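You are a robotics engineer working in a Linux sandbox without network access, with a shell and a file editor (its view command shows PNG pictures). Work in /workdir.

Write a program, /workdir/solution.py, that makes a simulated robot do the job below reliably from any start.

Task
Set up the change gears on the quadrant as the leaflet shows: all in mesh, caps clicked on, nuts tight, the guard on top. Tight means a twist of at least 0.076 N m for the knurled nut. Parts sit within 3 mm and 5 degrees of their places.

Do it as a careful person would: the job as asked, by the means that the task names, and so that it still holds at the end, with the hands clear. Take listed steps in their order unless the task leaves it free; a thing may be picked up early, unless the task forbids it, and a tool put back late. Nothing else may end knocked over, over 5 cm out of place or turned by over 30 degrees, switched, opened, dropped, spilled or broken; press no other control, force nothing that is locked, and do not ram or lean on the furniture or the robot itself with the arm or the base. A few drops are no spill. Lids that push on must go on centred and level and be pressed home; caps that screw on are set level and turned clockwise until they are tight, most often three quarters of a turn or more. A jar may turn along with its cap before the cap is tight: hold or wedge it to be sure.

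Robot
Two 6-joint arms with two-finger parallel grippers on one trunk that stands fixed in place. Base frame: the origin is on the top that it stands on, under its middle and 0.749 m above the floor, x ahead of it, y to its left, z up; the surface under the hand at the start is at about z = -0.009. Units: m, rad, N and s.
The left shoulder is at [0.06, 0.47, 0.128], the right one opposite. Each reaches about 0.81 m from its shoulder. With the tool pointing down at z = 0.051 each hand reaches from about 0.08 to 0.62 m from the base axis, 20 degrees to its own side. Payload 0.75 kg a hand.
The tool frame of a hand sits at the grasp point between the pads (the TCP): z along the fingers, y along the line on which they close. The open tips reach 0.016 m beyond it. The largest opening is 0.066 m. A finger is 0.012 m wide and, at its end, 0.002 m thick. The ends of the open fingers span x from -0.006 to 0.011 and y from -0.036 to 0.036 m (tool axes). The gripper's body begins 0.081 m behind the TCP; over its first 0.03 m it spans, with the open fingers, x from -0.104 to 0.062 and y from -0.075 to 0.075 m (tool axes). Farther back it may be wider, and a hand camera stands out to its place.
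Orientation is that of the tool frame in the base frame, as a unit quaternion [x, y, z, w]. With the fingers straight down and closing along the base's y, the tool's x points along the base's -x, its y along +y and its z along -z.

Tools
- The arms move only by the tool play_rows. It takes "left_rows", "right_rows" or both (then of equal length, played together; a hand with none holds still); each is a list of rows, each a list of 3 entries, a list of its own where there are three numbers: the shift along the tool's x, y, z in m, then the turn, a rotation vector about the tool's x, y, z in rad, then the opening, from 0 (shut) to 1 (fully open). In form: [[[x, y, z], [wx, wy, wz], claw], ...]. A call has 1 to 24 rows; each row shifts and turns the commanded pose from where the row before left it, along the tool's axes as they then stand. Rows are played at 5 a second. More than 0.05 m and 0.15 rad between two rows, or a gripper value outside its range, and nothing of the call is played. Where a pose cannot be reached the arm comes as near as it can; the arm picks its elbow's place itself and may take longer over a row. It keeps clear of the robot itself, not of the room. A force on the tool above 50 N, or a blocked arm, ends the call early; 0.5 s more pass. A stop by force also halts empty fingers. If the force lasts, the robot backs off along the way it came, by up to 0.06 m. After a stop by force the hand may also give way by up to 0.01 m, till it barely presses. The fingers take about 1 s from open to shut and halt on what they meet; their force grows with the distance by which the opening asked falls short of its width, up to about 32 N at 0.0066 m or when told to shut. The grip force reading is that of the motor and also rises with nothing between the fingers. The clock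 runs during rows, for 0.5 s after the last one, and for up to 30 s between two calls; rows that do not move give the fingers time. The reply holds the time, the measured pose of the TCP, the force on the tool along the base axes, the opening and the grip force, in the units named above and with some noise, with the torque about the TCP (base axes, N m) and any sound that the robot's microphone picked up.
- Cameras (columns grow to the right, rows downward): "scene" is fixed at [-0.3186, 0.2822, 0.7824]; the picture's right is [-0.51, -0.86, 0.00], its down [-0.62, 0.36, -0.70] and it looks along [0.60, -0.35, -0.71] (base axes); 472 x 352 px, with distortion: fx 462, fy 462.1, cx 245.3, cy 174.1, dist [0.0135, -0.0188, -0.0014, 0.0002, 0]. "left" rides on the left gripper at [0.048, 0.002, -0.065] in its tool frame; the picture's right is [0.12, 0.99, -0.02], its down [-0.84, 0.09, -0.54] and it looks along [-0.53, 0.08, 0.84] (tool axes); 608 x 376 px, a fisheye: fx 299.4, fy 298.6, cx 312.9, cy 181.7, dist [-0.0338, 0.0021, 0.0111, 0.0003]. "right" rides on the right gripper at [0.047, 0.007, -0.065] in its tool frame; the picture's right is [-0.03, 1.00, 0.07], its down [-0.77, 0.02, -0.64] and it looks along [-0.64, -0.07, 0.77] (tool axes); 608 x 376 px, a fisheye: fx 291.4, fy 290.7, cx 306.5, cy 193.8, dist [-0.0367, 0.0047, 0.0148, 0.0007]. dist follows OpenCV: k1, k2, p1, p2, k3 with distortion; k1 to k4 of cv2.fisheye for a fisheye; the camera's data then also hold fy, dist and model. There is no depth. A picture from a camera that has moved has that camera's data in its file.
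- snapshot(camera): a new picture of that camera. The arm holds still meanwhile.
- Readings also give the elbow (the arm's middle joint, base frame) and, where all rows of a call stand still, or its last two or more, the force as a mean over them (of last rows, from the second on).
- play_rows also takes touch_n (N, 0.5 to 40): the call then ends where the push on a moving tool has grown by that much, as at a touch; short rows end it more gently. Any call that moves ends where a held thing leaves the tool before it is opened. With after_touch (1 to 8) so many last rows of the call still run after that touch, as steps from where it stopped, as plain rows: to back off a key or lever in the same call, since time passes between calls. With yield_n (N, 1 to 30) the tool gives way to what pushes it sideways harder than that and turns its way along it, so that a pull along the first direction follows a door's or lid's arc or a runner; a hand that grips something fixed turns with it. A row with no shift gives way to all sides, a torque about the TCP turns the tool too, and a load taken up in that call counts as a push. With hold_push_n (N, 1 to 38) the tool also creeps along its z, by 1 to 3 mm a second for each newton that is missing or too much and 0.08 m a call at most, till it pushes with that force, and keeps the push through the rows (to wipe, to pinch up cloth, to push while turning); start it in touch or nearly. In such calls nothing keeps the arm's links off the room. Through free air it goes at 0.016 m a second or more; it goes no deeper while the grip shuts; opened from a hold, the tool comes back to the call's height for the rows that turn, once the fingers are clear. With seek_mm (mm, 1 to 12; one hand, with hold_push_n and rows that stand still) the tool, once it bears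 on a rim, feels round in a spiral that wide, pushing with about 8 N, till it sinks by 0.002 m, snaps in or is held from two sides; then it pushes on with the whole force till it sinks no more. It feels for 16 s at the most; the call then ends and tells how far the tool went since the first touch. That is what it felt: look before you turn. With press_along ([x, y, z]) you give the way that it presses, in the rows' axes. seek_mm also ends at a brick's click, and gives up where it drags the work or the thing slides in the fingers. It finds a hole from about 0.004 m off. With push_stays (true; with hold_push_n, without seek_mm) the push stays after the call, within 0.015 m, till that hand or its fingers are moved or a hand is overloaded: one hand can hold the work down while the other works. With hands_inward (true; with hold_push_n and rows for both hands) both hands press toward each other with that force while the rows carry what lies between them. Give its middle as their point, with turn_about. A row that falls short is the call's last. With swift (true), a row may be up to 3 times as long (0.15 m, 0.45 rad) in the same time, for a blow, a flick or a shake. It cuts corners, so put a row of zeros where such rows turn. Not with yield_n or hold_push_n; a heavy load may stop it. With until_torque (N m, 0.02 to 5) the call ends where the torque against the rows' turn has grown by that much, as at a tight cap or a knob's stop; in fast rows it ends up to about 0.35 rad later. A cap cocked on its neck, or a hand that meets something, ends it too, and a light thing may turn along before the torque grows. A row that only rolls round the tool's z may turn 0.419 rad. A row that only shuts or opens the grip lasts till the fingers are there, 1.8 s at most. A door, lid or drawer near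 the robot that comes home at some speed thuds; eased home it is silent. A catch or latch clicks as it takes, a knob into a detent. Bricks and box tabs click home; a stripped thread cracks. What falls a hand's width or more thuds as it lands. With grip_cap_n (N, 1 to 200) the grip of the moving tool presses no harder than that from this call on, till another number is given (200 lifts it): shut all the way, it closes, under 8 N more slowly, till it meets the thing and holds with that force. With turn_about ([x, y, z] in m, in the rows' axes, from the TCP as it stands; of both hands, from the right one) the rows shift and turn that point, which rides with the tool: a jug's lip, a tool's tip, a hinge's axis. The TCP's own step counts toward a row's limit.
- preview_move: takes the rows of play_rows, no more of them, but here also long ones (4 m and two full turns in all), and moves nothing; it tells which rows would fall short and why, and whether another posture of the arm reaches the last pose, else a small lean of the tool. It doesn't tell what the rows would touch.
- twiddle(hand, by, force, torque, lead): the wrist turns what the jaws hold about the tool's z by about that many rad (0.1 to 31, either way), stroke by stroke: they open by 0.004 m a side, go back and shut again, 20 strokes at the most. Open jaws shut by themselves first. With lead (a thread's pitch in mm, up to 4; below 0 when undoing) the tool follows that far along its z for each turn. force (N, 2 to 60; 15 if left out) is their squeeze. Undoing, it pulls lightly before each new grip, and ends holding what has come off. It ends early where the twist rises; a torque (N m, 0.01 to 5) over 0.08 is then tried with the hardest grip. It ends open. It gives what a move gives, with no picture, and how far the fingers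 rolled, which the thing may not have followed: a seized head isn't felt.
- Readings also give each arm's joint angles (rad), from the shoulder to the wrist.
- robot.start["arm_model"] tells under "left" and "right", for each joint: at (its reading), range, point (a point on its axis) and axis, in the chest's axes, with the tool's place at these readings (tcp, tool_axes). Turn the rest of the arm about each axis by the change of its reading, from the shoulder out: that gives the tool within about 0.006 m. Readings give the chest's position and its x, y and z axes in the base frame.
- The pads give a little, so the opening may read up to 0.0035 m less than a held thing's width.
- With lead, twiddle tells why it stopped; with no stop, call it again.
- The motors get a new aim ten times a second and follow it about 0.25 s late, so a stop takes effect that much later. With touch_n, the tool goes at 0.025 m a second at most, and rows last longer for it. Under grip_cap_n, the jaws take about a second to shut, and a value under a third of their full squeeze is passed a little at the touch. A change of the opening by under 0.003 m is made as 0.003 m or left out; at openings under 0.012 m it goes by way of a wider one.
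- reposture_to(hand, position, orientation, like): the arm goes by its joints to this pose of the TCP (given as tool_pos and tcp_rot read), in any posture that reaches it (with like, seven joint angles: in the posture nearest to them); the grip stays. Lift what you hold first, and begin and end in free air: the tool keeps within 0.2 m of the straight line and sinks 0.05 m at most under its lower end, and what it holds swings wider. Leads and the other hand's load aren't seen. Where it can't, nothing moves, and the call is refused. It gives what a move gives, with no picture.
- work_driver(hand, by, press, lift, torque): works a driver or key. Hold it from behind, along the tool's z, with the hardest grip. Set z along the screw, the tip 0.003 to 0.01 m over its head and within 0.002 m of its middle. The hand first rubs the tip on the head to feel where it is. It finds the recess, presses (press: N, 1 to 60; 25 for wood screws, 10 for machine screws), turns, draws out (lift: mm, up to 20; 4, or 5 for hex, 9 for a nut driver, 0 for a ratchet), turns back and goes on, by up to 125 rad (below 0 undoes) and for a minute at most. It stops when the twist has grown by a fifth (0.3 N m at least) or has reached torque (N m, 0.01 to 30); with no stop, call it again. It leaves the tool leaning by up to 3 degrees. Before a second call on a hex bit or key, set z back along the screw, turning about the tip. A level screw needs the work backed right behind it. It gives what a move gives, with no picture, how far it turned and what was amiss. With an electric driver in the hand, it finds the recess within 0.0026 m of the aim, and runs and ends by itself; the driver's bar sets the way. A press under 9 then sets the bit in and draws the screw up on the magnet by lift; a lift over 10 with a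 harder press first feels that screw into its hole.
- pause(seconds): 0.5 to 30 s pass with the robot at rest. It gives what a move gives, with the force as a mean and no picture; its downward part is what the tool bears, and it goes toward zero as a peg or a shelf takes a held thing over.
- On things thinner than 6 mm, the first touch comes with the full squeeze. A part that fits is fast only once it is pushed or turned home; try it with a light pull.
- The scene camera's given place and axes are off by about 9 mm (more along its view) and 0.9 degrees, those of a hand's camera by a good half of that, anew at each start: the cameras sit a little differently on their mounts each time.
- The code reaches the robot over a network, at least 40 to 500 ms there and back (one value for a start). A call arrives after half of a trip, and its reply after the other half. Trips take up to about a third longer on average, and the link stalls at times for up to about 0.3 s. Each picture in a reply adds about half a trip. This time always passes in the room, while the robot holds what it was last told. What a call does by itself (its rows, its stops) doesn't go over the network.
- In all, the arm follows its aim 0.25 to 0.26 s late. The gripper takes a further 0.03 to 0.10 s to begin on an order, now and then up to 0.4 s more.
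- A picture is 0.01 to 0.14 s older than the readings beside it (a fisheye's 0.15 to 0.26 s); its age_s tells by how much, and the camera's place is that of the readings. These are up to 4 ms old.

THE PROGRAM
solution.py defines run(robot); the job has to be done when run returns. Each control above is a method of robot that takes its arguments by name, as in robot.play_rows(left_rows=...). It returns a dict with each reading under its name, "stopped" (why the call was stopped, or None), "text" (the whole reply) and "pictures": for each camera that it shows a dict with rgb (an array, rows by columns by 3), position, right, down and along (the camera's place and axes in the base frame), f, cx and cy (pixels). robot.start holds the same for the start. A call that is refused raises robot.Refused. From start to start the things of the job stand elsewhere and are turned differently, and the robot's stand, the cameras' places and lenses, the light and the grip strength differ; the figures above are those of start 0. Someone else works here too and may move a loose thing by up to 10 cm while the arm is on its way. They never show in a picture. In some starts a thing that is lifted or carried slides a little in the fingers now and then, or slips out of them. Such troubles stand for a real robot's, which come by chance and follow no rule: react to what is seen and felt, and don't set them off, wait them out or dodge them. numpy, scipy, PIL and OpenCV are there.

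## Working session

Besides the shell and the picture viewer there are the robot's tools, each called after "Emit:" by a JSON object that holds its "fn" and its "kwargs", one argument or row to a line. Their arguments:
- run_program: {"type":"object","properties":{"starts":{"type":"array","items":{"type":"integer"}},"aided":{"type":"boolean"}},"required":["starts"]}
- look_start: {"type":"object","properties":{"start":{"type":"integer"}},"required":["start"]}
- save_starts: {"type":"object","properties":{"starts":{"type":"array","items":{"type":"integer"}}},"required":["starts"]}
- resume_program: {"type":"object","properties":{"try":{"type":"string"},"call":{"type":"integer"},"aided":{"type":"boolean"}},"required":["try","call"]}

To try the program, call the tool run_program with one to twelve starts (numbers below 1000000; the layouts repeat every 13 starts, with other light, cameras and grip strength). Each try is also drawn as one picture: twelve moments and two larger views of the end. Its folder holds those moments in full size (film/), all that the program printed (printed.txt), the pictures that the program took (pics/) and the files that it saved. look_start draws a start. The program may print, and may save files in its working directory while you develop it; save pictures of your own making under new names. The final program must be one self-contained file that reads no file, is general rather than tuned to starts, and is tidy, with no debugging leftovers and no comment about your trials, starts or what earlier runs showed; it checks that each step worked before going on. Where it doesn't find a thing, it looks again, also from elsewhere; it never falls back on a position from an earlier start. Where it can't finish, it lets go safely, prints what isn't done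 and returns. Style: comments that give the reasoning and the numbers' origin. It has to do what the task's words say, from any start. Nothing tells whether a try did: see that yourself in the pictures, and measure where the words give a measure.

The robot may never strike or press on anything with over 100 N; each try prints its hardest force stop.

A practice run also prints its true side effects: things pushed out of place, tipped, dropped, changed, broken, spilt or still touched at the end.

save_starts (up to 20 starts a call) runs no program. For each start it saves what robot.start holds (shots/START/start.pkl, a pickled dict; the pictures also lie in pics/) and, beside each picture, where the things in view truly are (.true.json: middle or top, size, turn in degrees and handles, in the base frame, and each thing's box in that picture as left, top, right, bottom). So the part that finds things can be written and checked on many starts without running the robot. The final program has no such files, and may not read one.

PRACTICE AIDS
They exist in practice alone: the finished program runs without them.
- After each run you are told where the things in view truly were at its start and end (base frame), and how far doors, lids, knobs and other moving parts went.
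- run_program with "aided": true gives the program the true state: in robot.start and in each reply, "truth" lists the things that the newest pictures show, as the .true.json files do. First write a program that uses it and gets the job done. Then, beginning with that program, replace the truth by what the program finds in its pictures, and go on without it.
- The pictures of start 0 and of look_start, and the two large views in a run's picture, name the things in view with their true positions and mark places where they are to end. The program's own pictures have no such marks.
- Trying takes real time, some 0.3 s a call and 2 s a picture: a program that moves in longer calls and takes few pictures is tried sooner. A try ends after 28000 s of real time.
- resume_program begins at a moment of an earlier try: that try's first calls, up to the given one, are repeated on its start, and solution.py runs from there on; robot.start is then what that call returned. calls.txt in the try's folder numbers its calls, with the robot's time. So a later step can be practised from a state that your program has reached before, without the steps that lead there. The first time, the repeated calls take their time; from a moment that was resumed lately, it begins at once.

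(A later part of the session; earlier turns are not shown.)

```bash
cd /workdir && ls && wc -l src/* && cat fin mk && cat src/10_geometry.py src/20_pictures.py src/30_shapes.py
```

```text
__pycache__
d.py
dev
fin
mk
mon.sh
names.py
off.py
pics
rep.py
runs
shots
slides.py
sm
solution.py
src
start0
tl
tr
u.py
v
   158 src/10_geometry.py
   118 src/20_pictures.py
   170 src/30_shapes.py
   121 src/35_parts.py
   131 src/40_bench.py
   186 src/50_calibration.py
   265 src/60_finding.py
    98 src/62_fallen.py
   198 src/70_arm.py
   181 src/80_workshop.py
    98 src/85_plans.py
   267 src/90_handling.py
    88 src/92_retrieving.py
   278 src/95_job.py
  2357 total
#!/bin/bash
cd /workdir; cat src/[0-9]*.py | grep -v '#DEV' > solution.py; python -m py_compile solution.py; wc solution.py; grep -n 'say(\|record(\|checkpoint' solution.py
#!/bin/bash
# usage: mk experiment.py [run call]...
cd /workdir; f=$1; shift; r=""; while [ -n "$1" ]; do r="$r('$1',$2),"; shift; shift; done
(cat src/[0-9]*.py dev/harness.py; if [ -n "$r" ]; then echo "RESUME=[$r]"; else echo RESUME=None; fi; cat $f) > solution.py; python -m py_compile solution.py
import collections
import contextlib
import copy
import functools
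import itertools

import cv2
import numpy as np
from scipy.linalg import block_diag
from scipy.ndimage import gaussian_filter1d
from scipy.spatial import ConvexHull
from scipy.spatial.transform import Rotation

MM = 0.001
DEG = np.pi / 180
UP = np.array([[0.0, 0.0, 1.0]])


class Trouble(Exception):
    """A step did not work; the message tells what was seen or felt."""


# ------------------------------------------------------------------------------------------------
# Poses (4 x 4 matrices) and the arms' nominal kinematics
# ------------------------------------------------------------------------------------------------

inv = np.linalg.inv
norm = np.linalg.norm


def shift(x=0.0, y=0.0, z=0.0):
    pose = np.eye(4)
    pose[:3, 3] = x, y, z
    return pose


def turn(x=0.0, y=0.0, z=0.0):
    """The pose that turns by this rotation vector."""
    pose = np.eye(4)
    pose[:3, :3] = cv2.Rodrigues(np.array([x, y, z], float))[0]
    return pose


def rotvec(pose):
    return Rotation.from_matrix(pose[:3, :3]).as_rotvec()


def nudged(pose, step):
    """The pose shifted by step[:3] and turned about its own origin by step[3:] (outer axes)."""
    out = turn(*step[3:]) @ pose
    out[:3, 3] = pose[:3, 3] + step[:3]
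    return out


def step_between(old, new):
    """The step for which nudged(old, step) is new."""
    return np.r_[new[:3, 3] - old[:3, 3], rotvec(new[:3, :3] @ old[:3, :3].T)]


def apply(pose, points):
    return np.asarray(points, float) @ pose[:3, :3].T + pose[:3, 3]


def motion_of(levers):
    """How points at these levers from a pose's origin move with each entry of a step (n, 3, 6)."""
    turning = np.cross(np.eye(3)[None], levers[:, None]).transpose(0, 2, 1)
    return np.concatenate([np.broadcast_to(np.eye(3), turning.shape), turning], 2)


def raised(pose, height):
    return shift(z=height) @ pose


def levelled(pose):
    """The pose set upright at z = 0."""
    return shift(*pose[:2, 3]) @ turn(z=yaw_of(pose))


def swung(pose, axis, angle):
    """A pose turned about the z axis of another."""
    return axis @ turn(z=angle) @ inv(axis) @ pose


def wrap(angle, period=2 * np.pi):
    return (angle + period / 2) % period - period / 2


def bearing(vector):
    return np.arctan2(vector[1], vector[0])


def yaw_of(pose):
    return bearing(pose[:, 0])


def tilt_of(pose):
    return np.arccos(np.clip(pose[2, 2], -1, 1))


# A hand with this turn points down, with its camera behind it (toward -x) and looking along +x.
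DOWN = turn(y=np.pi)

# Link lengths from the joints' points in robot.start["arm_model"]. The upper arm is cranked: the
# line from shoulder to elbow leads the shoulder's reading by CRANK.
UPPER_ARM, CRANK, FOREARM, WRIST_TO_TCP = 0.30585, 0.19595, 0.3, 0.19974
SIDE = {"left": -1, "right": 1}


def shoulder(side):
    return np.array([0.06, -0.47 * SIDE[side], 0.128])


def elbow_pose(side, q):
    return (shift(*shoulder(side)) @ turn(z=SIDE[side] * q[0]) @ turn(y=q[1] + CRANK)
            @ shift(z=UPPER_ARM) @ turn(y=q[2] - CRANK))


def forward(side, q):
    """The TCP's pose at these angles of waist, shoulder, elbow, forearm roll, wrist and roll."""
    sense = SIDE[side]
    return (elbow_pose(side, q) @ shift(z=FOREARM) @ turn(z=sense * q[3]) @ turn(y=q[4])
            @ turn(z=sense * q[5]) @ shift(z=WRIST_TO_TCP))


def inverse(side, pose):
    """The elbow-up joint angles for a pose of the TCP; out of reach, those of a stretched arm."""
    sense = SIDE[side]
    wrist = pose[:3, 3] - pose[:3, 2] * WRIST_TO_TCP - shoulder(side)
    cosine = (wrist @ wrist - UPPER_ARM ** 2 - FOREARM ** 2) / (2 * UPPER_ARM * FOREARM)
    bend = np.arccos(np.clip(cosine, -1, 1))
    lean = (np.arctan2(norm(wrist[:2]), wrist[2])
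            - np.arctan2(FOREARM * np.sin(bend), UPPER_ARM + FOREARM * np.cos(bend)))
    rest = (turn(z=bearing(wrist)) @ turn(y=lean + bend)).T @ pose
    return np.array([sense * bearing(wrist), lean - CRANK, bend + CRANK,
                     sense * bearing(rest[:, 2]), tilt_of(rest),
                     sense * np.arctan2(rest[2, 1], -rest[2, 0])])


def jacobian(function, x):
    """The steps of a pose-valued function for a unit change in each entry of x (6, n)."""
    here = function(x)
    return np.array([step_between(here, function(x + d)) for d in np.eye(len(x)) * 1e-5]).T / 1e-5


def read_joints(side, reply):
    """Joint angles from a reply. They are rounded to 1 mrad (0.5 mm at the hand), so they are
    sharpened with the places of TCP and elbow, which are read to 0.1 mm."""
    q = np.delete(np.array(reply[side + "_joint angles"], float), 2)
    read = shift(*reply[side + "_tool_pos"])
    read[:3, :3] = Rotation.from_quat(reply[side + "_tcp_rot"]).as_matrix()
    rows = np.vstack([jacobian(lambda x: forward(side, x), q),
                      jacobian(lambda x: elbow_pose(side, x), q)[:3], np.eye(6)])
    gaps = np.r_[step_between(forward(side, q), read),
                 reply[side + "_elbow"] - elbow_pose(side, q)[:3, 3], np.zeros(6)]
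    noise = np.repeat([1e-4, 7e-4, 1e-4, 4e-4, 4e-4], 3)
    return q + np.linalg.lstsq(rows / noise[:, None], gaps / noise, rcond=None)[0]




# ------------------------------------------------------------------------------------------------
# Pictures
# ------------------------------------------------------------------------------------------------

LENS_RIM = 299  # px from the optical centre; the fisheyes' pictures are black from 305 px on


def blur(image, sigma):
    return cv2.GaussianBlur(np.asarray(image, np.float32), (0, 0), sigma)


def sample(image, pixels, how=cv2.INTER_LINEAR):
    """The image's values at a two-dimensional array of (column, row) pairs; zero outside it."""
    return cv2.remap(image, np.ascontiguousarray(pixels, np.float32), None, how)


def doubled(vectors):
    """Unit vectors of twice the angle: the same for an edge whichever of its sides is lighter."""
    angle = 2 * bearing(vectors.T)
    return np.c_[np.cos(angle), np.sin(angle)]


def edge_field(rgb, sigma, faint):
    """The doubled normal of the edge at each pixel, shortened to half at a faint contrast."""
    image = blur(rgb, sigma)
    dx, dy = (cv2.Sobel(image, -1, *order, scale=1 / 8) for order in ((1, 0), (0, 1)))
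    cos, sin = (cv2.transform(a, np.ones((1, 3)) / 3) for a in (dx * dx - dy * dy, 2 * dx * dy))
    length = cv2.magnitude(cos, sin) + faint ** 2
    return cv2.merge([cos / length, sin / length])


def smooth_rows(table):
    return cv2.GaussianBlur(table, (9, 1), 2)


class Picture:
    """A picture of a hand camera. pose is the camera's, with x right, y down and z ahead."""

    def __init__(self, data):
        self.rgb = np.asarray(data["rgb"], np.uint8)
        self.focal = np.array([data["f"], data["fy"]])
        self.centre = np.array([data["cx"], data["cy"]])
        self.warp = np.r_[data["dist"][::-1], 1.0]
        left, _, right = np.linalg.svd(np.transpose([data["right"], data["down"], data["along"]]))
        self.pose = shift(*data["position"])
        self.pose[:3, :3] = left @ right
        self.clear = None  # 1 where a pixel shows the room, not the hand or the lens's rim

    @property
    def eye(self):
        return self.pose[:3, 3]

    def edges(self):
        return edge_field(self.rgb, 0.8, 5)

    def project(self, points):
        seen = (points - self.eye) @ self.pose[:3, :3]
        aside = np.hypot(seen[..., 0], seen[..., 1]) + 1e-12
        angle = np.arctan2(aside, seen[..., 2])
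        gain = angle * np.polyval(self.warp, np.minimum(angle, 1.4) ** 2) / aside
        return seen[..., :2] * gain[..., None] * self.focal + self.centre

    def flow(self, points):
        """How the pixels of points move as these move along x, y and z (n, 2, 3)."""
        moved = self.project(points[:, None] + np.eye(3) * 1e-6)
        return (moved - self.project(points)[:, None]).transpose(0, 2, 1) / 1e-6

    def rays(self, pixels):
        flat = (pixels - self.centre) / self.focal
        radius = norm(flat, axis=-1, keepdims=True) + 1e-12
        table = np.linspace(0, 1.5, 600)
        angle = np.interp(radius, table * np.polyval(self.warp, table ** 2), table)
        local = np.concatenate([flat * np.sin(angle) / radius, np.cos(angle)], -1)
        return local @ self.pose[:3, :3].T

    def on_bench(self, pixels):
        rays = self.rays(pixels)
        return self.eye - rays * self.eye[2] / rays[..., 2:]

    def in_lens(self, pixels, margin=0):
        size = self.rgb.shape[1::-1]
        return ((norm(pixels - self.centre, axis=-1) < LENS_RIM - margin)
                & (pixels >= margin).all(-1) & (pixels < np.subtract(size, margin + 1)).all(-1))

    def mask_without(self, things):
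        """1 for the pixels whose view none of these things blocks (traced at every fourth)."""
        rows, columns = self.rgb.shape[:2]
        pixels = np.dstack(np.meshgrid(np.arange(1.5, columns, 4), np.arange(1.5, rows, 4)))
        far = self.eye + self.rays(pixels).reshape(-1, 3)
        free = self.in_lens(pixels)
        for thing in things:
            free &= ~thing.hides(self.eye, far).reshape(free.shape)
        free = cv2.erode(np.uint8(free), np.ones((3, 3)))
        return cv2.resize(free, (columns, rows), interpolation=cv2.INTER_NEAREST)

    def find_edges(self, points, normals, reach):
        """Looks up to reach pixels to both sides of each point's edge. Gives the pixels of the
        likeliest true edges and their contrast in grey levels a pixel (0 where there is none)."""
        if not len(points):
            return np.zeros((0, 2)), np.zeros(0)
        offsets = np.arange(-reach - 1, reach + 1.1, 0.25)
        pixels = self.project(points)
        across = pixels[:, None] + normals[:, None] * offsets[:, None]
        along = (normals[:, ::-1] * [-1, 1])[:, None]
        rgb = np.float32(self.rgb)
        colours = sum(sample(rgb, across + along * a, cv2.INTER_CUBIC) for a in (-1, 0, 1)) / 3
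        slope = norm(smooth_rows(np.diff(colours, axis=1)), axis=2) * 4 / np.sqrt(3)
        before, here, after = slope[:, :-2], slope[:, 1:-1], slope[:, 2:]
        offsets = offsets[1:-2] + 0.125 + 0.125 * (after - before) / (
            abs(2 * here - before - after) + 1e-6)
        contrast = here * (here > before) * (here >= after) * (abs(offsets) < reach)
        best = (np.arange(len(points)),
                (contrast / (contrast + 25) * np.exp(-(offsets / reach) ** 2)).argmax(1))
        found = np.where(contrast[best] > 0, offsets[best], 0)
        return pixels + normals * found[:, None], contrast[best]


# ------------------------------------------------------------------------------------------------
# Shapes: solids that hide what lies behind them, and the edges by which a camera knows them
# ------------------------------------------------------------------------------------------------

GRAZE = 0.15 * MM  # a line of sight may cut this deep into a solid, so that none hides its own edges


def path(corners, closed=True, spacing=1.0, trim=0.0):
    """Samples along straight edges between corners (in mm), as rows of point and direction."""
    corners = np.array(corners, float)
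    ends = np.roll(corners, -1, 0) if closed else corners[1:]
    rows = []
    for start, end in zip(corners, ends):
        length = norm(end - start)
        count = max(1, round((length - 2 * trim) / spacing))
        along = trim + (np.arange(count) + 0.5) * (length - 2 * trim) / count
        way = (end - start) / length
        rows += [np.r_[(start + way * a) * MM, way] for a in along]
    return np.array(rows)


def circle(diameter, z, x=0.0, y=0.0, span=(0.0, 2 * np.pi), spacing=1.0):
    count = max(3, round((span[1] - span[0]) * diameter / 2 / spacing))
    angle = span[0] + (np.arange(count) + 0.5) * (span[1] - span[0]) / count
    outward = np.c_[np.cos(angle), np.sin(angle), np.zeros(count)]
    return np.c_[([x, y, z] + outward * diameter / 2) * MM, np.cross([0, 0, 1], outward)]


class Block:
    """A convex solid, given by its corners in mm."""

    def __init__(self, corners):
        self.faces = np.unique(ConvexHull(np.array(corners) * MM).equations.round(9), axis=0)

    def hides(self, eye, points):
        outside = self.faces[:, :3] @ eye + self.faces[:, 3] + GRAZE
        rate = (points - eye) @ self.faces[:, :3].T + 1e-15
        crossing = -outside / rate
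        return np.where(rate < 0, crossing, 0).max(1) < np.where(rate > 0, crossing, 1).min(1)

    def flanks(self, eye):
        return np.zeros((0, 6))


class Ring:
    """An upright tube, or with no bore a cylinder; diameters and heights in mm."""

    def __init__(self, bore, diameter, low, high, x=0.0, y=0.0, outlined=True):
        self.inner, self.outer = bore / 2 * MM, diameter / 2 * MM
        self.levels, self.middle = np.array([low, high]) * MM, np.array([x, y]) * MM
        self.outlined = outlined

    def hides(self, eye, points):
        start, way = eye[:2] - self.middle, points - eye + 1e-12
        ends = np.sort((self.levels + [GRAZE, -GRAZE] - eye[2]) / way[:, 2:], 1).clip(0, 1)
        closest = np.clip(-way[:, :2] @ start / (way[:, :2] ** 2).sum(1), *ends.T)
        radii = norm(start + np.c_[ends, closest][..., None] * way[:, None, :2], axis=2)
        return ((ends[:, 0] < ends[:, 1]) & (radii.min(1) < self.outer - GRAZE)
                & (radii.max(1) > self.inner + GRAZE))

    def flanks(self, eye):
        """The two upright lines along which the wall turns away from the eye."""
        toward = eye[:2] - self.middle
        heights = np.arange(self.levels[0] + MM, self.levels[1] - 0.5 * MM, MM)
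        if not self.outlined or norm(toward) < 2 * self.outer:
            return np.zeros((0, 6))
        angles = bearing(toward) + np.array([1, -1]) * np.arccos(self.outer / norm(toward))
        feet = self.middle + self.outer * np.c_[np.cos(angles), np.sin(angles)]
        return np.array([[*foot, z, 0, 0, 1] for foot in feet for z in heights]).reshape(-1, 6)


class Shape:
    teeth = 0

    def __init__(self, solids, edges):
        self.solids, self.edges = solids, np.vstack(edges)


class Thing:
    """A shape at a pose; size is the factor by which it is larger than the shape's figures."""

    def __init__(self, shape, pose, size=1.0):
        self.shape, self.pose, self.size = shape, pose, size

    def point(self, local):
        return apply(self.pose, np.asarray(local) * self.size)

    def local(self, points):
        return (points - self.pose[:3, 3]) @ self.pose[:3, :3] / self.size

    def hides(self, eye, points):
        eye, points = self.local(eye), self.local(points)
        return np.any([solid.hides(eye, points) for solid in self.shape.solids], 0)

    def outline(self, picture, others=()):
        """The points of its edges that the picture shows, and the edges' normals in the picture."""
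        eye = self.local(picture.eye)
        edges = np.vstack([self.shape.edges] + [solid.flanks(eye) for solid in self.shape.solids])
        points = self.point(edges[:, :3])
        pixels = picture.project(points)
        along = picture.project(self.point(edges[:, :3] + 1e-5 * edges[:, 3:])) - pixels
        seen = picture.in_lens(pixels, 3)
        for thing in {self, *others}:
            seen[seen] = ~thing.hides(picture.eye, points[seen])
        normals = along[:, ::-1] * [-1, 1] / (norm(along, axis=1, keepdims=True) + 1e-12)
        return points[seen], normals[seen]


class Edges:
    """The edges of a thing, each paired with the likeliest edge of a picture within reach px."""

    def __init__(self, picture, thing, others, reach):
        self.picture, self.thing = picture, thing
        points, self.normals = thing.outline(picture, others)
        self.local = thing.local(points)
        self.pixels, contrast = picture.find_edges(points, self.normals, reach)
        # Grain and noise reach about 4 grey levels a pixel.
        self.weight = contrast ** 2 / (contrast ** 2 + 6 ** 2)

    def points(self):
        return self.thing.point(self.local)

    def misses(self):
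        return ((self.picture.project(self.points()) - self.pixels) * self.normals).sum(1)

    def sums(self, motion, tolerance):
        """The normal equations for unknowns that move the points so against the camera."""
        rows = self.normals[:, None] @ self.picture.flow(self.points()) @ motion
        return robust_sums(self.misses()[:, None], rows, tolerance, self.weight)

    def agreement(self):
        """For each point, up to 1, how well the picture bears its edge out. Edges that run across
        it count against it, so that busy print is like nothing; but from afar, teeth are a blur."""
        close = self.weight * np.exp(-self.misses() ** 2)
        afar = norm(self.picture.eye - self.thing.pose[:3, 3]) > 0.18
        if not len(close) or self.thing.shape.teeth and afar:
            return close
        seen = sample(self.picture.edges, self.pixels[None])[0]
        return close * (seen * doubled(self.normals)).sum(1) / (norm(seen, axis=1) + 1e-6)


def robust_sums(misses, rows, tolerance, weight=1.0):
    """The normal equations' matrix and vector for misses (n, k) that change by rows (n, k, m).
    Misses beyond the tolerance count less and less (Geman-McClure)."""
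    weight = weight / (tolerance + (misses ** 2).sum(1) / tolerance)
    rows = (rows * weight[:, None, None]).reshape(-1, rows.shape[2])
    return rows.T @ rows, rows.T @ (misses * weight[:, None]).ravel()


# The fingers in the tool frame, fitted to their silhouettes in the hand cameras: x, the distance
# outward from the pad, and z, in mm.
PAD_X, TIP_Z = 4 * MM, 16 * MM
FINGER_OUTLINE = [(16.8, 18.5, -22), (9.4, 1.5, 16), (9.4, 0, 16), (-0.6, 0, 16), (-22.8, 6.1, -45)]
FINGER_BLADE = FINGER_OUTLINE + [(20, 4, -36), (20, 25, -36), (-22.8, 28, -45)]
FINGER_ROOT = [(x, out, z) for x, z in [(20, -36), (28, -43), (30, -52), (24, -62), (-30, -62),
                                        (-20, -38)] for out in (5, 28)]


def fingers(gap):
    """The shape of the hand at this opening."""
    solids = [Block([(x, y, z) for x in (-45, 22) for y in (-80, 80) for z in (-62, -80)])]
    edges = []
    for sense in (1, -1):
        blade, root, line = ((np.array(corners) + [0, gap / 2 / MM, 0]) * [1, sense, 1]
                             for corners in (FINGER_BLADE, FINGER_ROOT, FINGER_OUTLINE))
        solids += [Block(blade), Block(root)]
        edges += [path(line[i:i + 2][::sense], False, 2.5, 1.5) for i in (0, 2, 3)]
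    return Shape(solids, edges)
```

```bash
cd /workdir && cat src/35_parts.py src/62_fallen.py src/92_retrieving.py
```

```text
# ------------------------------------------------------------------------------------------------
# The parts, in mm as measured in close pictures. A set may be some percent larger or smaller as a
# whole; that factor is taken from the quadrant. A part's origin is the middle of its underside,
# and its x axis runs through its key or keyway.
# ------------------------------------------------------------------------------------------------

MODULE = 1.5                            # a wheel's diameter is (teeth + 2) times this
WHEEL_HEIGHT = 10
BORE, KEYWAY_WIDTH, KEYWAY_REACH = 14.4, 5.2, 9.45
BARREL, FLANGE_HEIGHT, SLEEVE_HEIGHT = 13.9, 4, 24
KEY_WIDTH, KEY_REACH, KEY_TOP = 4, 9, 21


class Kind(Shape):
    """The shape of a loose part. face holds the edges of its top that show from afar. hold is
    the diameter by which it is gripped, at what height, and how far below that the tips reach."""

    def __init__(self, name, solids, edges, face, hold, teeth=0):
        super().__init__(solids, edges)
        self.name, self.face, self.teeth = name, face, teeth
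        self.width, self.waist, self.bite = np.array(hold) * MM
        rings = [solid for solid in solids if isinstance(solid, Ring)]
        self.height = max(ring.levels[1] for ring in rings)
        self.radius = max(self.width / 2, *(ring.outer for ring in rings))
        self.rough = Shape(rings, [circle(2 * radius / MM, z / MM, spacing=self.radius / MM / 4)
                                   for ring in rings for z in ring.levels
                                   for radius in (ring.inner, ring.outer) if radius])


def keyway():
    side = KEYWAY_WIDTH / 2
    mouth = np.sqrt(BORE ** 2 / 4 - side ** 2)
    corners = [(mouth, -side), (KEYWAY_REACH, -side), (KEYWAY_REACH, side), (mouth, side)]
    return path([(x, y, WHEEL_HEIGHT) for x, y in corners], False, 0.5, 0.3)


def keyed_bore():
    gap = np.arcsin(KEYWAY_WIDTH / BORE)
    return [keyway()] + [circle(BORE, z, span=(gap, 2 * np.pi - gap), spacing=spacing)
                         for z, spacing in ((9.6, 0.7), (0.3, 1.5))]


def toothing(teeth):
    """The outline of a wheel's teeth; one of them is in line with the keyway."""
    pitch = teeth * MODULE / 2
    flank = [(-1.9, 1.35), (0, 0.95), (1.5, 0.3)]    # beyond the pitch circle, half the thickness
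    tooth = [(pitch + out, sense * half, WHEEL_HEIGHT) for sense in (-1, 1)
             for out, half in flank[::-sense]]
    return path(np.vstack([apply(turn(z=2 * np.pi * k / teeth), tooth) for k in range(teeth)]),
                spacing=1.4)


def wheel(colour, teeth):
    pitch = teeth * MODULE
    return Kind(f"{colour} wheel", [Ring(BORE, pitch, 0, WHEEL_HEIGHT, outlined=False)],
                [*keyed_bore(), toothing(teeth)],
                [circle(BORE, WHEEL_HEIGHT), circle(pitch - 0.5, WHEEL_HEIGHT)],
                (pitch + 2 * MODULE, 6.3, 3.7), teeth)


def rounded_rectangle(width, length, radius, z):
    corners = np.array([(1, 1), (-1, 1), (-1, -1), (1, -1)]) * [width / 2 - radius,
                                                                length / 2 - radius]
    edges = []
    for k in range(4):
        out = turn(z=k * np.pi / 2)[:2, 0] * radius
        edges += [circle(2 * radius, z, *corners[k], (k * np.pi / 2, (k + 1) * np.pi / 2), 3),
                  path([(*(corners[i] + out), z) for i in (k - 1, k)], False, 3)]
    return np.vstack(edges)


def key_top():
    corners = [(BARREL / 2, -1), (KEY_REACH, -1), (KEY_REACH, 1), (BARREL / 2, 1)]
    return [(x, y * KEY_WIDTH / 2, KEY_TOP) for x, y in corners]


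def key_edges():
    uprights = [path([(x, y, FLANGE_HEIGHT), (x, y, z)], False) for x, y, z in key_top()[1:3]]
    return np.vstack([path(key_top(), False, 0.5, 0.3), *uprights])


BLACK, RED, GOLD = wheel("black", 24), wheel("red", 30), wheel("gold", 18)
GREEN, SILVER, BLUE = wheel("green", 38), wheel("silver", 20), wheel("blue", 36)
COLLAR = Kind("collar", [Ring(BORE, 24, 0, 9.6)],
              [*keyed_bore(), circle(23.1, 10), circle(24, 9.4, spacing=2), circle(23.8, 0.4)],
              [circle(BORE, 10), circle(24, 10)], (24, 6.3, 3.7))
SLEEVE = Kind("sleeve", [Ring(8.8, BARREL, 0, 23.5), Ring(8.8, 21, 0, 3.2),
                         Block(key_top() + [(x, y, 0) for x, y, _ in key_top()])],
              [circle(*rim, spacing=0.8) for rim in
               [(8.4, 23.3), (9.7, 24), (12.7, 24), (BARREL, 23.3), (20.9, 3.1), (20.3, 0), (9, 0)]],
              [circle(8.6, 23.3), circle(13.4, 23.3)], (BARREL, 15.5, 8.5))
CAP = Kind("cap", [Ring(6.4, 19, 0, 9.5), Ring(0, 16.2, 9.5, 11)],
           [circle(16.2, 11), circle(19, 9.4), circle(19, 0.3), circle(6.4, 0, spacing=0.4)],
           [circle(19.1, 10)], (19, 6.5, 3.7))
NUT = Kind("nut", [Ring(7.5, 26, 11, 20.1), Ring(7.5, 18, 0, 11)],
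           [circle(*rim) for rim in
            [(6.8, 19.8), (8, 20.8), (24.9, 20.7), (26, 11.2), (17.3, 0), (8, 0)]],
           [circle(6.8, 20.3), circle(25.3, 20.3)], (26, 16, 9))

POST_Y, POST_TOP, PIN_TOP = 110, 64, 77
SHEET = rounded_rectangle(72, 242, 12, 2)
GUARD = Kind("guard", [Ring(0, 26, 17, 26.2), Ring(0, 23, 26.2, 28), Ring(0, 10, 3, 17)],
             [circle(26, 26.2), circle(26, 17), SHEET], [circle(26, 26.5)], (26, 21.5, 9))

STOCK = {SLEEVE: 4, BLACK: 1, RED: 1, GOLD: 1, GREEN: 1, SILVER: 1, BLUE: 1, COLLAR: 2, CAP: 2,
         NUT: 2, GUARD: 1}

# The quadrant: its y axis runs along it, from the leadscrew's end to the spindle's, which is on
# the left as one reads its lettering. The studs zigzag by 24 degrees, half a millimetre farther
# apart than the wheels' pitch circles need.
PLATE_WIDTH, PLATE_LENGTH, PLATE_TOP = 104, 256, 14
STUDS = [(-8.5, 62.0), (8.1, 24.75), (-9.1, -14.0), (8.1, -52.65)]
STUD_TOPS = [45, 46, 46, 45]
RIM = rounded_rectangle(PLATE_WIDTH, PLATE_LENGTH, 14, 12.6)
QUADRANT = Shape(
    [Block(list(itertools.product((-50, 50), (-122, 122), (0, 12.6))))]
    + [Ring(0, 13.8, PLATE_TOP, POST_TOP, 0, y) for y in (POST_Y, -POST_Y)]
    + [Ring(0, 8, PLATE_TOP, top, *stud, outlined=False) for stud, top in zip(STUDS, STUD_TOPS)],
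    [RIM] + [circle(13.8, PLATE_TOP, 0, y) for y in (POST_Y, -POST_Y)])


# ------------------------------------------------------------------------------------------------
# Finding a part that has fallen: it may lie any way up, on the bench or on the quadrant
# ------------------------------------------------------------------------------------------------

def stands(part):
    """Whether a part stands upright on the bench."""
    return tilt_of(part.pose) < 10 * DEG and part.pose[2, 3] < 2.5 * MM


def middle_of(part):
    return part.point([0, 0, part.shape.height / 2])


def heights_of(part):
    return part.point(part.shape.rough.edges[:, :3])[:, 2]


def tilts(step, steepest):
    """Turns that tip an axis in all directions, a step apart."""
    return [turn(tilt * np.cos(side), tilt * np.sin(side))
            for tilt in np.arange(0, steepest + step / 2, step)
            for side in np.linspace(0, 2 * np.pi, int(2 * np.pi * np.sin(tilt) / step) + 1, False)]


def with_edges(shot, edges):
    other = copy.copy(shot)
    other.edges = edges
    return other


def unexplained(shot, things):
    """The shot without the edges of known things."""
    free = shot.clear.copy()
    for thing in things:
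        for pixel in shot.project(thing.outline(shot, things)[0]).round().astype(int):
            cv2.circle(free, pixel, 2, 0, -1)
    return with_edges(shot, edge_field(shot.rgb, 1.1, 5) * free[..., None])


def busy_spots(shots, radius, area):
    """The points of an area round which the shots show edges of all directions, best first."""
    step = 4 * MM
    grid = np.mgrid[slice(*area[:, 0], step), slice(*area[:, 1], step), 0.008:0.09:2 * step]
    points = np.moveaxis(grid, 0, -1).reshape(grid.shape[1], -1, 3)
    total, count = 0.0, 0.7
    for shot in shots:
        # At this distance a pixel is about a millimetre.
        busy = (blur(norm(shot.edges, axis=2), 0.8 * radius / MM)
                - norm(blur(shot.edges, 0.8 * radius / MM), axis=2))
        pixels = shot.project(points)
        shown = sample(shot.clear, pixels) * (norm(points - shot.eye, axis=2) < 0.36)
        total, count = total + shown * np.sqrt(sample(busy, pixels).clip(0)), count + shown
    points, scores = points[total > 0.2 * count], (total / count)[total > 0.2 * count]
    while scores.any():
        spot = points[scores.argmax()]
        scores[norm(points[:, :2] - spot[:2], axis=1) < 1.3 * radius] = 0
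        yield spot


def fit_fallen(kind, size, spot, shots, others):
    """Fits a part near a spot: its rough shape, tipped in all directions, to blurred edges, and
    the best of that more finely. Gives how clearly it shows, and the part."""
    shots = facing(Thing(kind, shift(*spot) @ shift(z=-kind.height)), shots, 5)
    half, fits = shift(z=kind.height * size / 2), [(0.0, None)]
    # The faces of a wheel or collar are alike, and a guard on its back has no knob to hold.
    faces = (0, np.pi) if kind in (SLEEVE, CAP, NUT) else (0,)
    for flip in faces * (len(shots) > 1):
        middle = shift(*spot) @ turn(x=flip)
        for fine, steepest in ((1.0, 90 * DEG), (0.35, 16 * DEG)):
            step = fine * kind.radius / 6
            soft = [with_edges(shot, blur(shot.edges, 0.5 * step * shot.focal[0] / norm(shot.eye - spot)))
                    for shot in shots]
            tries = [Thing(kind.rough, middle @ tilt @ inv(half), size)
                     for tilt in tilts(15 * DEG * fine, steepest)]
            scores = [seek(one, soft, shifts(4 * step, np.eye(3), step)) for one in tries]
            middle = tries[np.argmax(scores)].pose @ half
        part = Thing(kind, middle @ inv(half), size)
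        seek(part, shots, shifts(MM, np.eye(3)), tooth_turns(kind), others)
        find_turn(part, shots, others)
        clarity = fit(part, shots, freedom(3 * MM, 3 * MM, 0.2, yaw_freedom(kind)), others=others)
        if heights_of(part).min() > -3 * MM:
            fits.append(((clarity + max(scores)) / 2, part))
            part.marks = clarity, max(scores) #DEV
    return max(fits, key=lambda pair: pair[0])


def find_fallen(kind, size, shots, others, odds, area):
    """The three likeliest places of a part in an area."""
    shots = [unexplained(shot, others) for shot in shots]
    spots = (spot for spot in busy_spots(shots, kind.radius, area) if odds(Thing(kind, shift(*spot))))
    fits = [fit_fallen(kind, size, spot, shots, others) for spot in itertools.islice(spots, 16)]
    parts = []
    for clarity, part in sorted(fits, key=lambda pair: -pair[0]):
        if clarity > SEEN and not any(overlap(part, other) for other in parts):
            parts.append(part)
    return parts[:3]


# ------------------------------------------------------------------------------------------------
# Getting back a part that has been moved or has slipped out
# ------------------------------------------------------------------------------------------------

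class Retriever(Handler):
    """Looks for missing parts, and stands fallen ones up."""

    def look_round(self, place):
        """Pictures of the surroundings of a place, from up to six sides."""
        shots, sides = [], []
        for arm in sorted(self.arms, key=lambda arm: norm(shoulder(arm.side)[:2] - place)):
            balls = hand_balls(arm, FULL_GAP)
            for back, yaw in itertools.product((0.12, 0.07, 0.17, 0.02), ROUND[::15]):
                pose = upright_hand(*place, 0.14, yaw) @ shift(x=back)
                if (all(abs(wrap(yaw - side)) > 50 * DEG for side in sides)
                        and stance_cost(arm, pose, balls, self.fixtures) < 3):
                    if arm is not self.busy:
                        self.park()
                    if arm.has_room([hub_pose(arm.side), pose]):
                        arm.opening = FULL_GAP
                        self.travel(arm, pose)
                        shots.append(self.look(arm))
                        sides.append(yaw)
        return shots

    def inspect(self, kind, spot):
        """Looks closely at a spot. True if a part is there, which then joins the loose ones."""
        upright, others = Thing(kind, shift(*spot), self.size), self.others()
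        shots = [unexplained(self.look(self.hover(upright, side)), others) for side in ROUND[::120]]
        clarity, part = fit_fallen(kind, self.size, spot, shots, others)
        dump((kind,spot,shots,self),'insp%d.pkl'%PX.n); say('INSPECT',kind.name,spot*1000,clarity,*((np.array(part.marks),middle_of(part)*1000,tilt_of(part.pose)/DEG) if part else ())) #DEV
        if clarity < 0.27:
            return False
        if stands(part):
            part.pose = levelled(part.pose)
        self.loose.append(part)
        return True

    def search(self, kind, shots, area):
        """Looks for a missing part in pictures of an area: as standing, and then as fallen."""
        def may_lie(part):
            plate = abs(self.quadrant.local(part.pose[:3, 3])[:2]) / MM
            return np.all(plate < [PLATE_WIDTH / 2 + 20, PLATE_LENGTH / 2 + 20]) or self.odds(part) > 0.6

        def candidates():
            yield from find_parts(shots, {kind: 2}, self.size, self.odds, area)
            yield from find_fallen(kind, self.size, shots, self.others(), may_lie, area)

        dump((kind,area,shots,self),'search%d.pkl'%PX.n); say('SEARCH',kind.name,len(shots)) #DEV
        for part in candidates():
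            if self.inspect(kind, middle_of(part)):
                break

    def stand_up(self, part):
        """Sets a fallen part down in the open, as near upright as one grip gets it."""
        plans = [plan for arm in self.arms for plan in
                 righting_plans(arm, self.columns(part), part, self.open_places(part, 0.04))]
        plan = self.first_with_room(sorted(plans, key=lambda plan: plan.cost), part)
        say('RIGHT',part.shape.name,plan.arm.side,plan.cost,'leans',*[np.arcsin((p@plan.hand)[2,0])/DEG for p in (part.pose,plan.seat)],'aside',apply(inv(plan.hand),[0,0,0])[1]*1000,'tilt',tilt_of(part.pose)/DEG,tilt_of(plan.seat)/DEG,plan.seat[:3,3]) #DEV
        plan.arm.opening = opening_for(part)
        self.travel(plan.arm, raised(part.pose @ plan.hand, VIEW_HEIGHT))
        self.take(part, plan)
        self.put_back = plan.seat @ plan.hand
        self.put_down(plan.arm, self.put_back)
        self.forget(part)
        self.inspect(part.shape, middle_of(part))

    def retrieve(self, kind):
        """Makes sure that a part of this kind is at hand. A missing one is looked for round the
        place where it was last seen, and if there is no other, all over the bench."""
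        for _ in range(6):
            missing = sum(part.shape is kind for part in self.others()) < STOCK[kind]
            if missing and kind in self.last_seen:
                place = self.last_seen[kind]
                self.search(kind, self.look_round(place), np.clip(place + [[-0.17], [0.17]], *MAP_AREA))
            if not self.parts_of(kind):
                self.park()
                self.search(kind, self.tour(self.look), MAP_AREA)
            if not self.parts_of(kind):
                raise Trouble(f"no {kind.name} is to be seen")
            # The guard is taken by its knob as it lies.
            fallen = [part for part in self.parts_of(kind) if not stands(part) and kind is not GUARD]
            if not fallen:
                return
            self.stand_up(fallen[0])
        raise Trouble(f"the {kind.name} won't stand")
```

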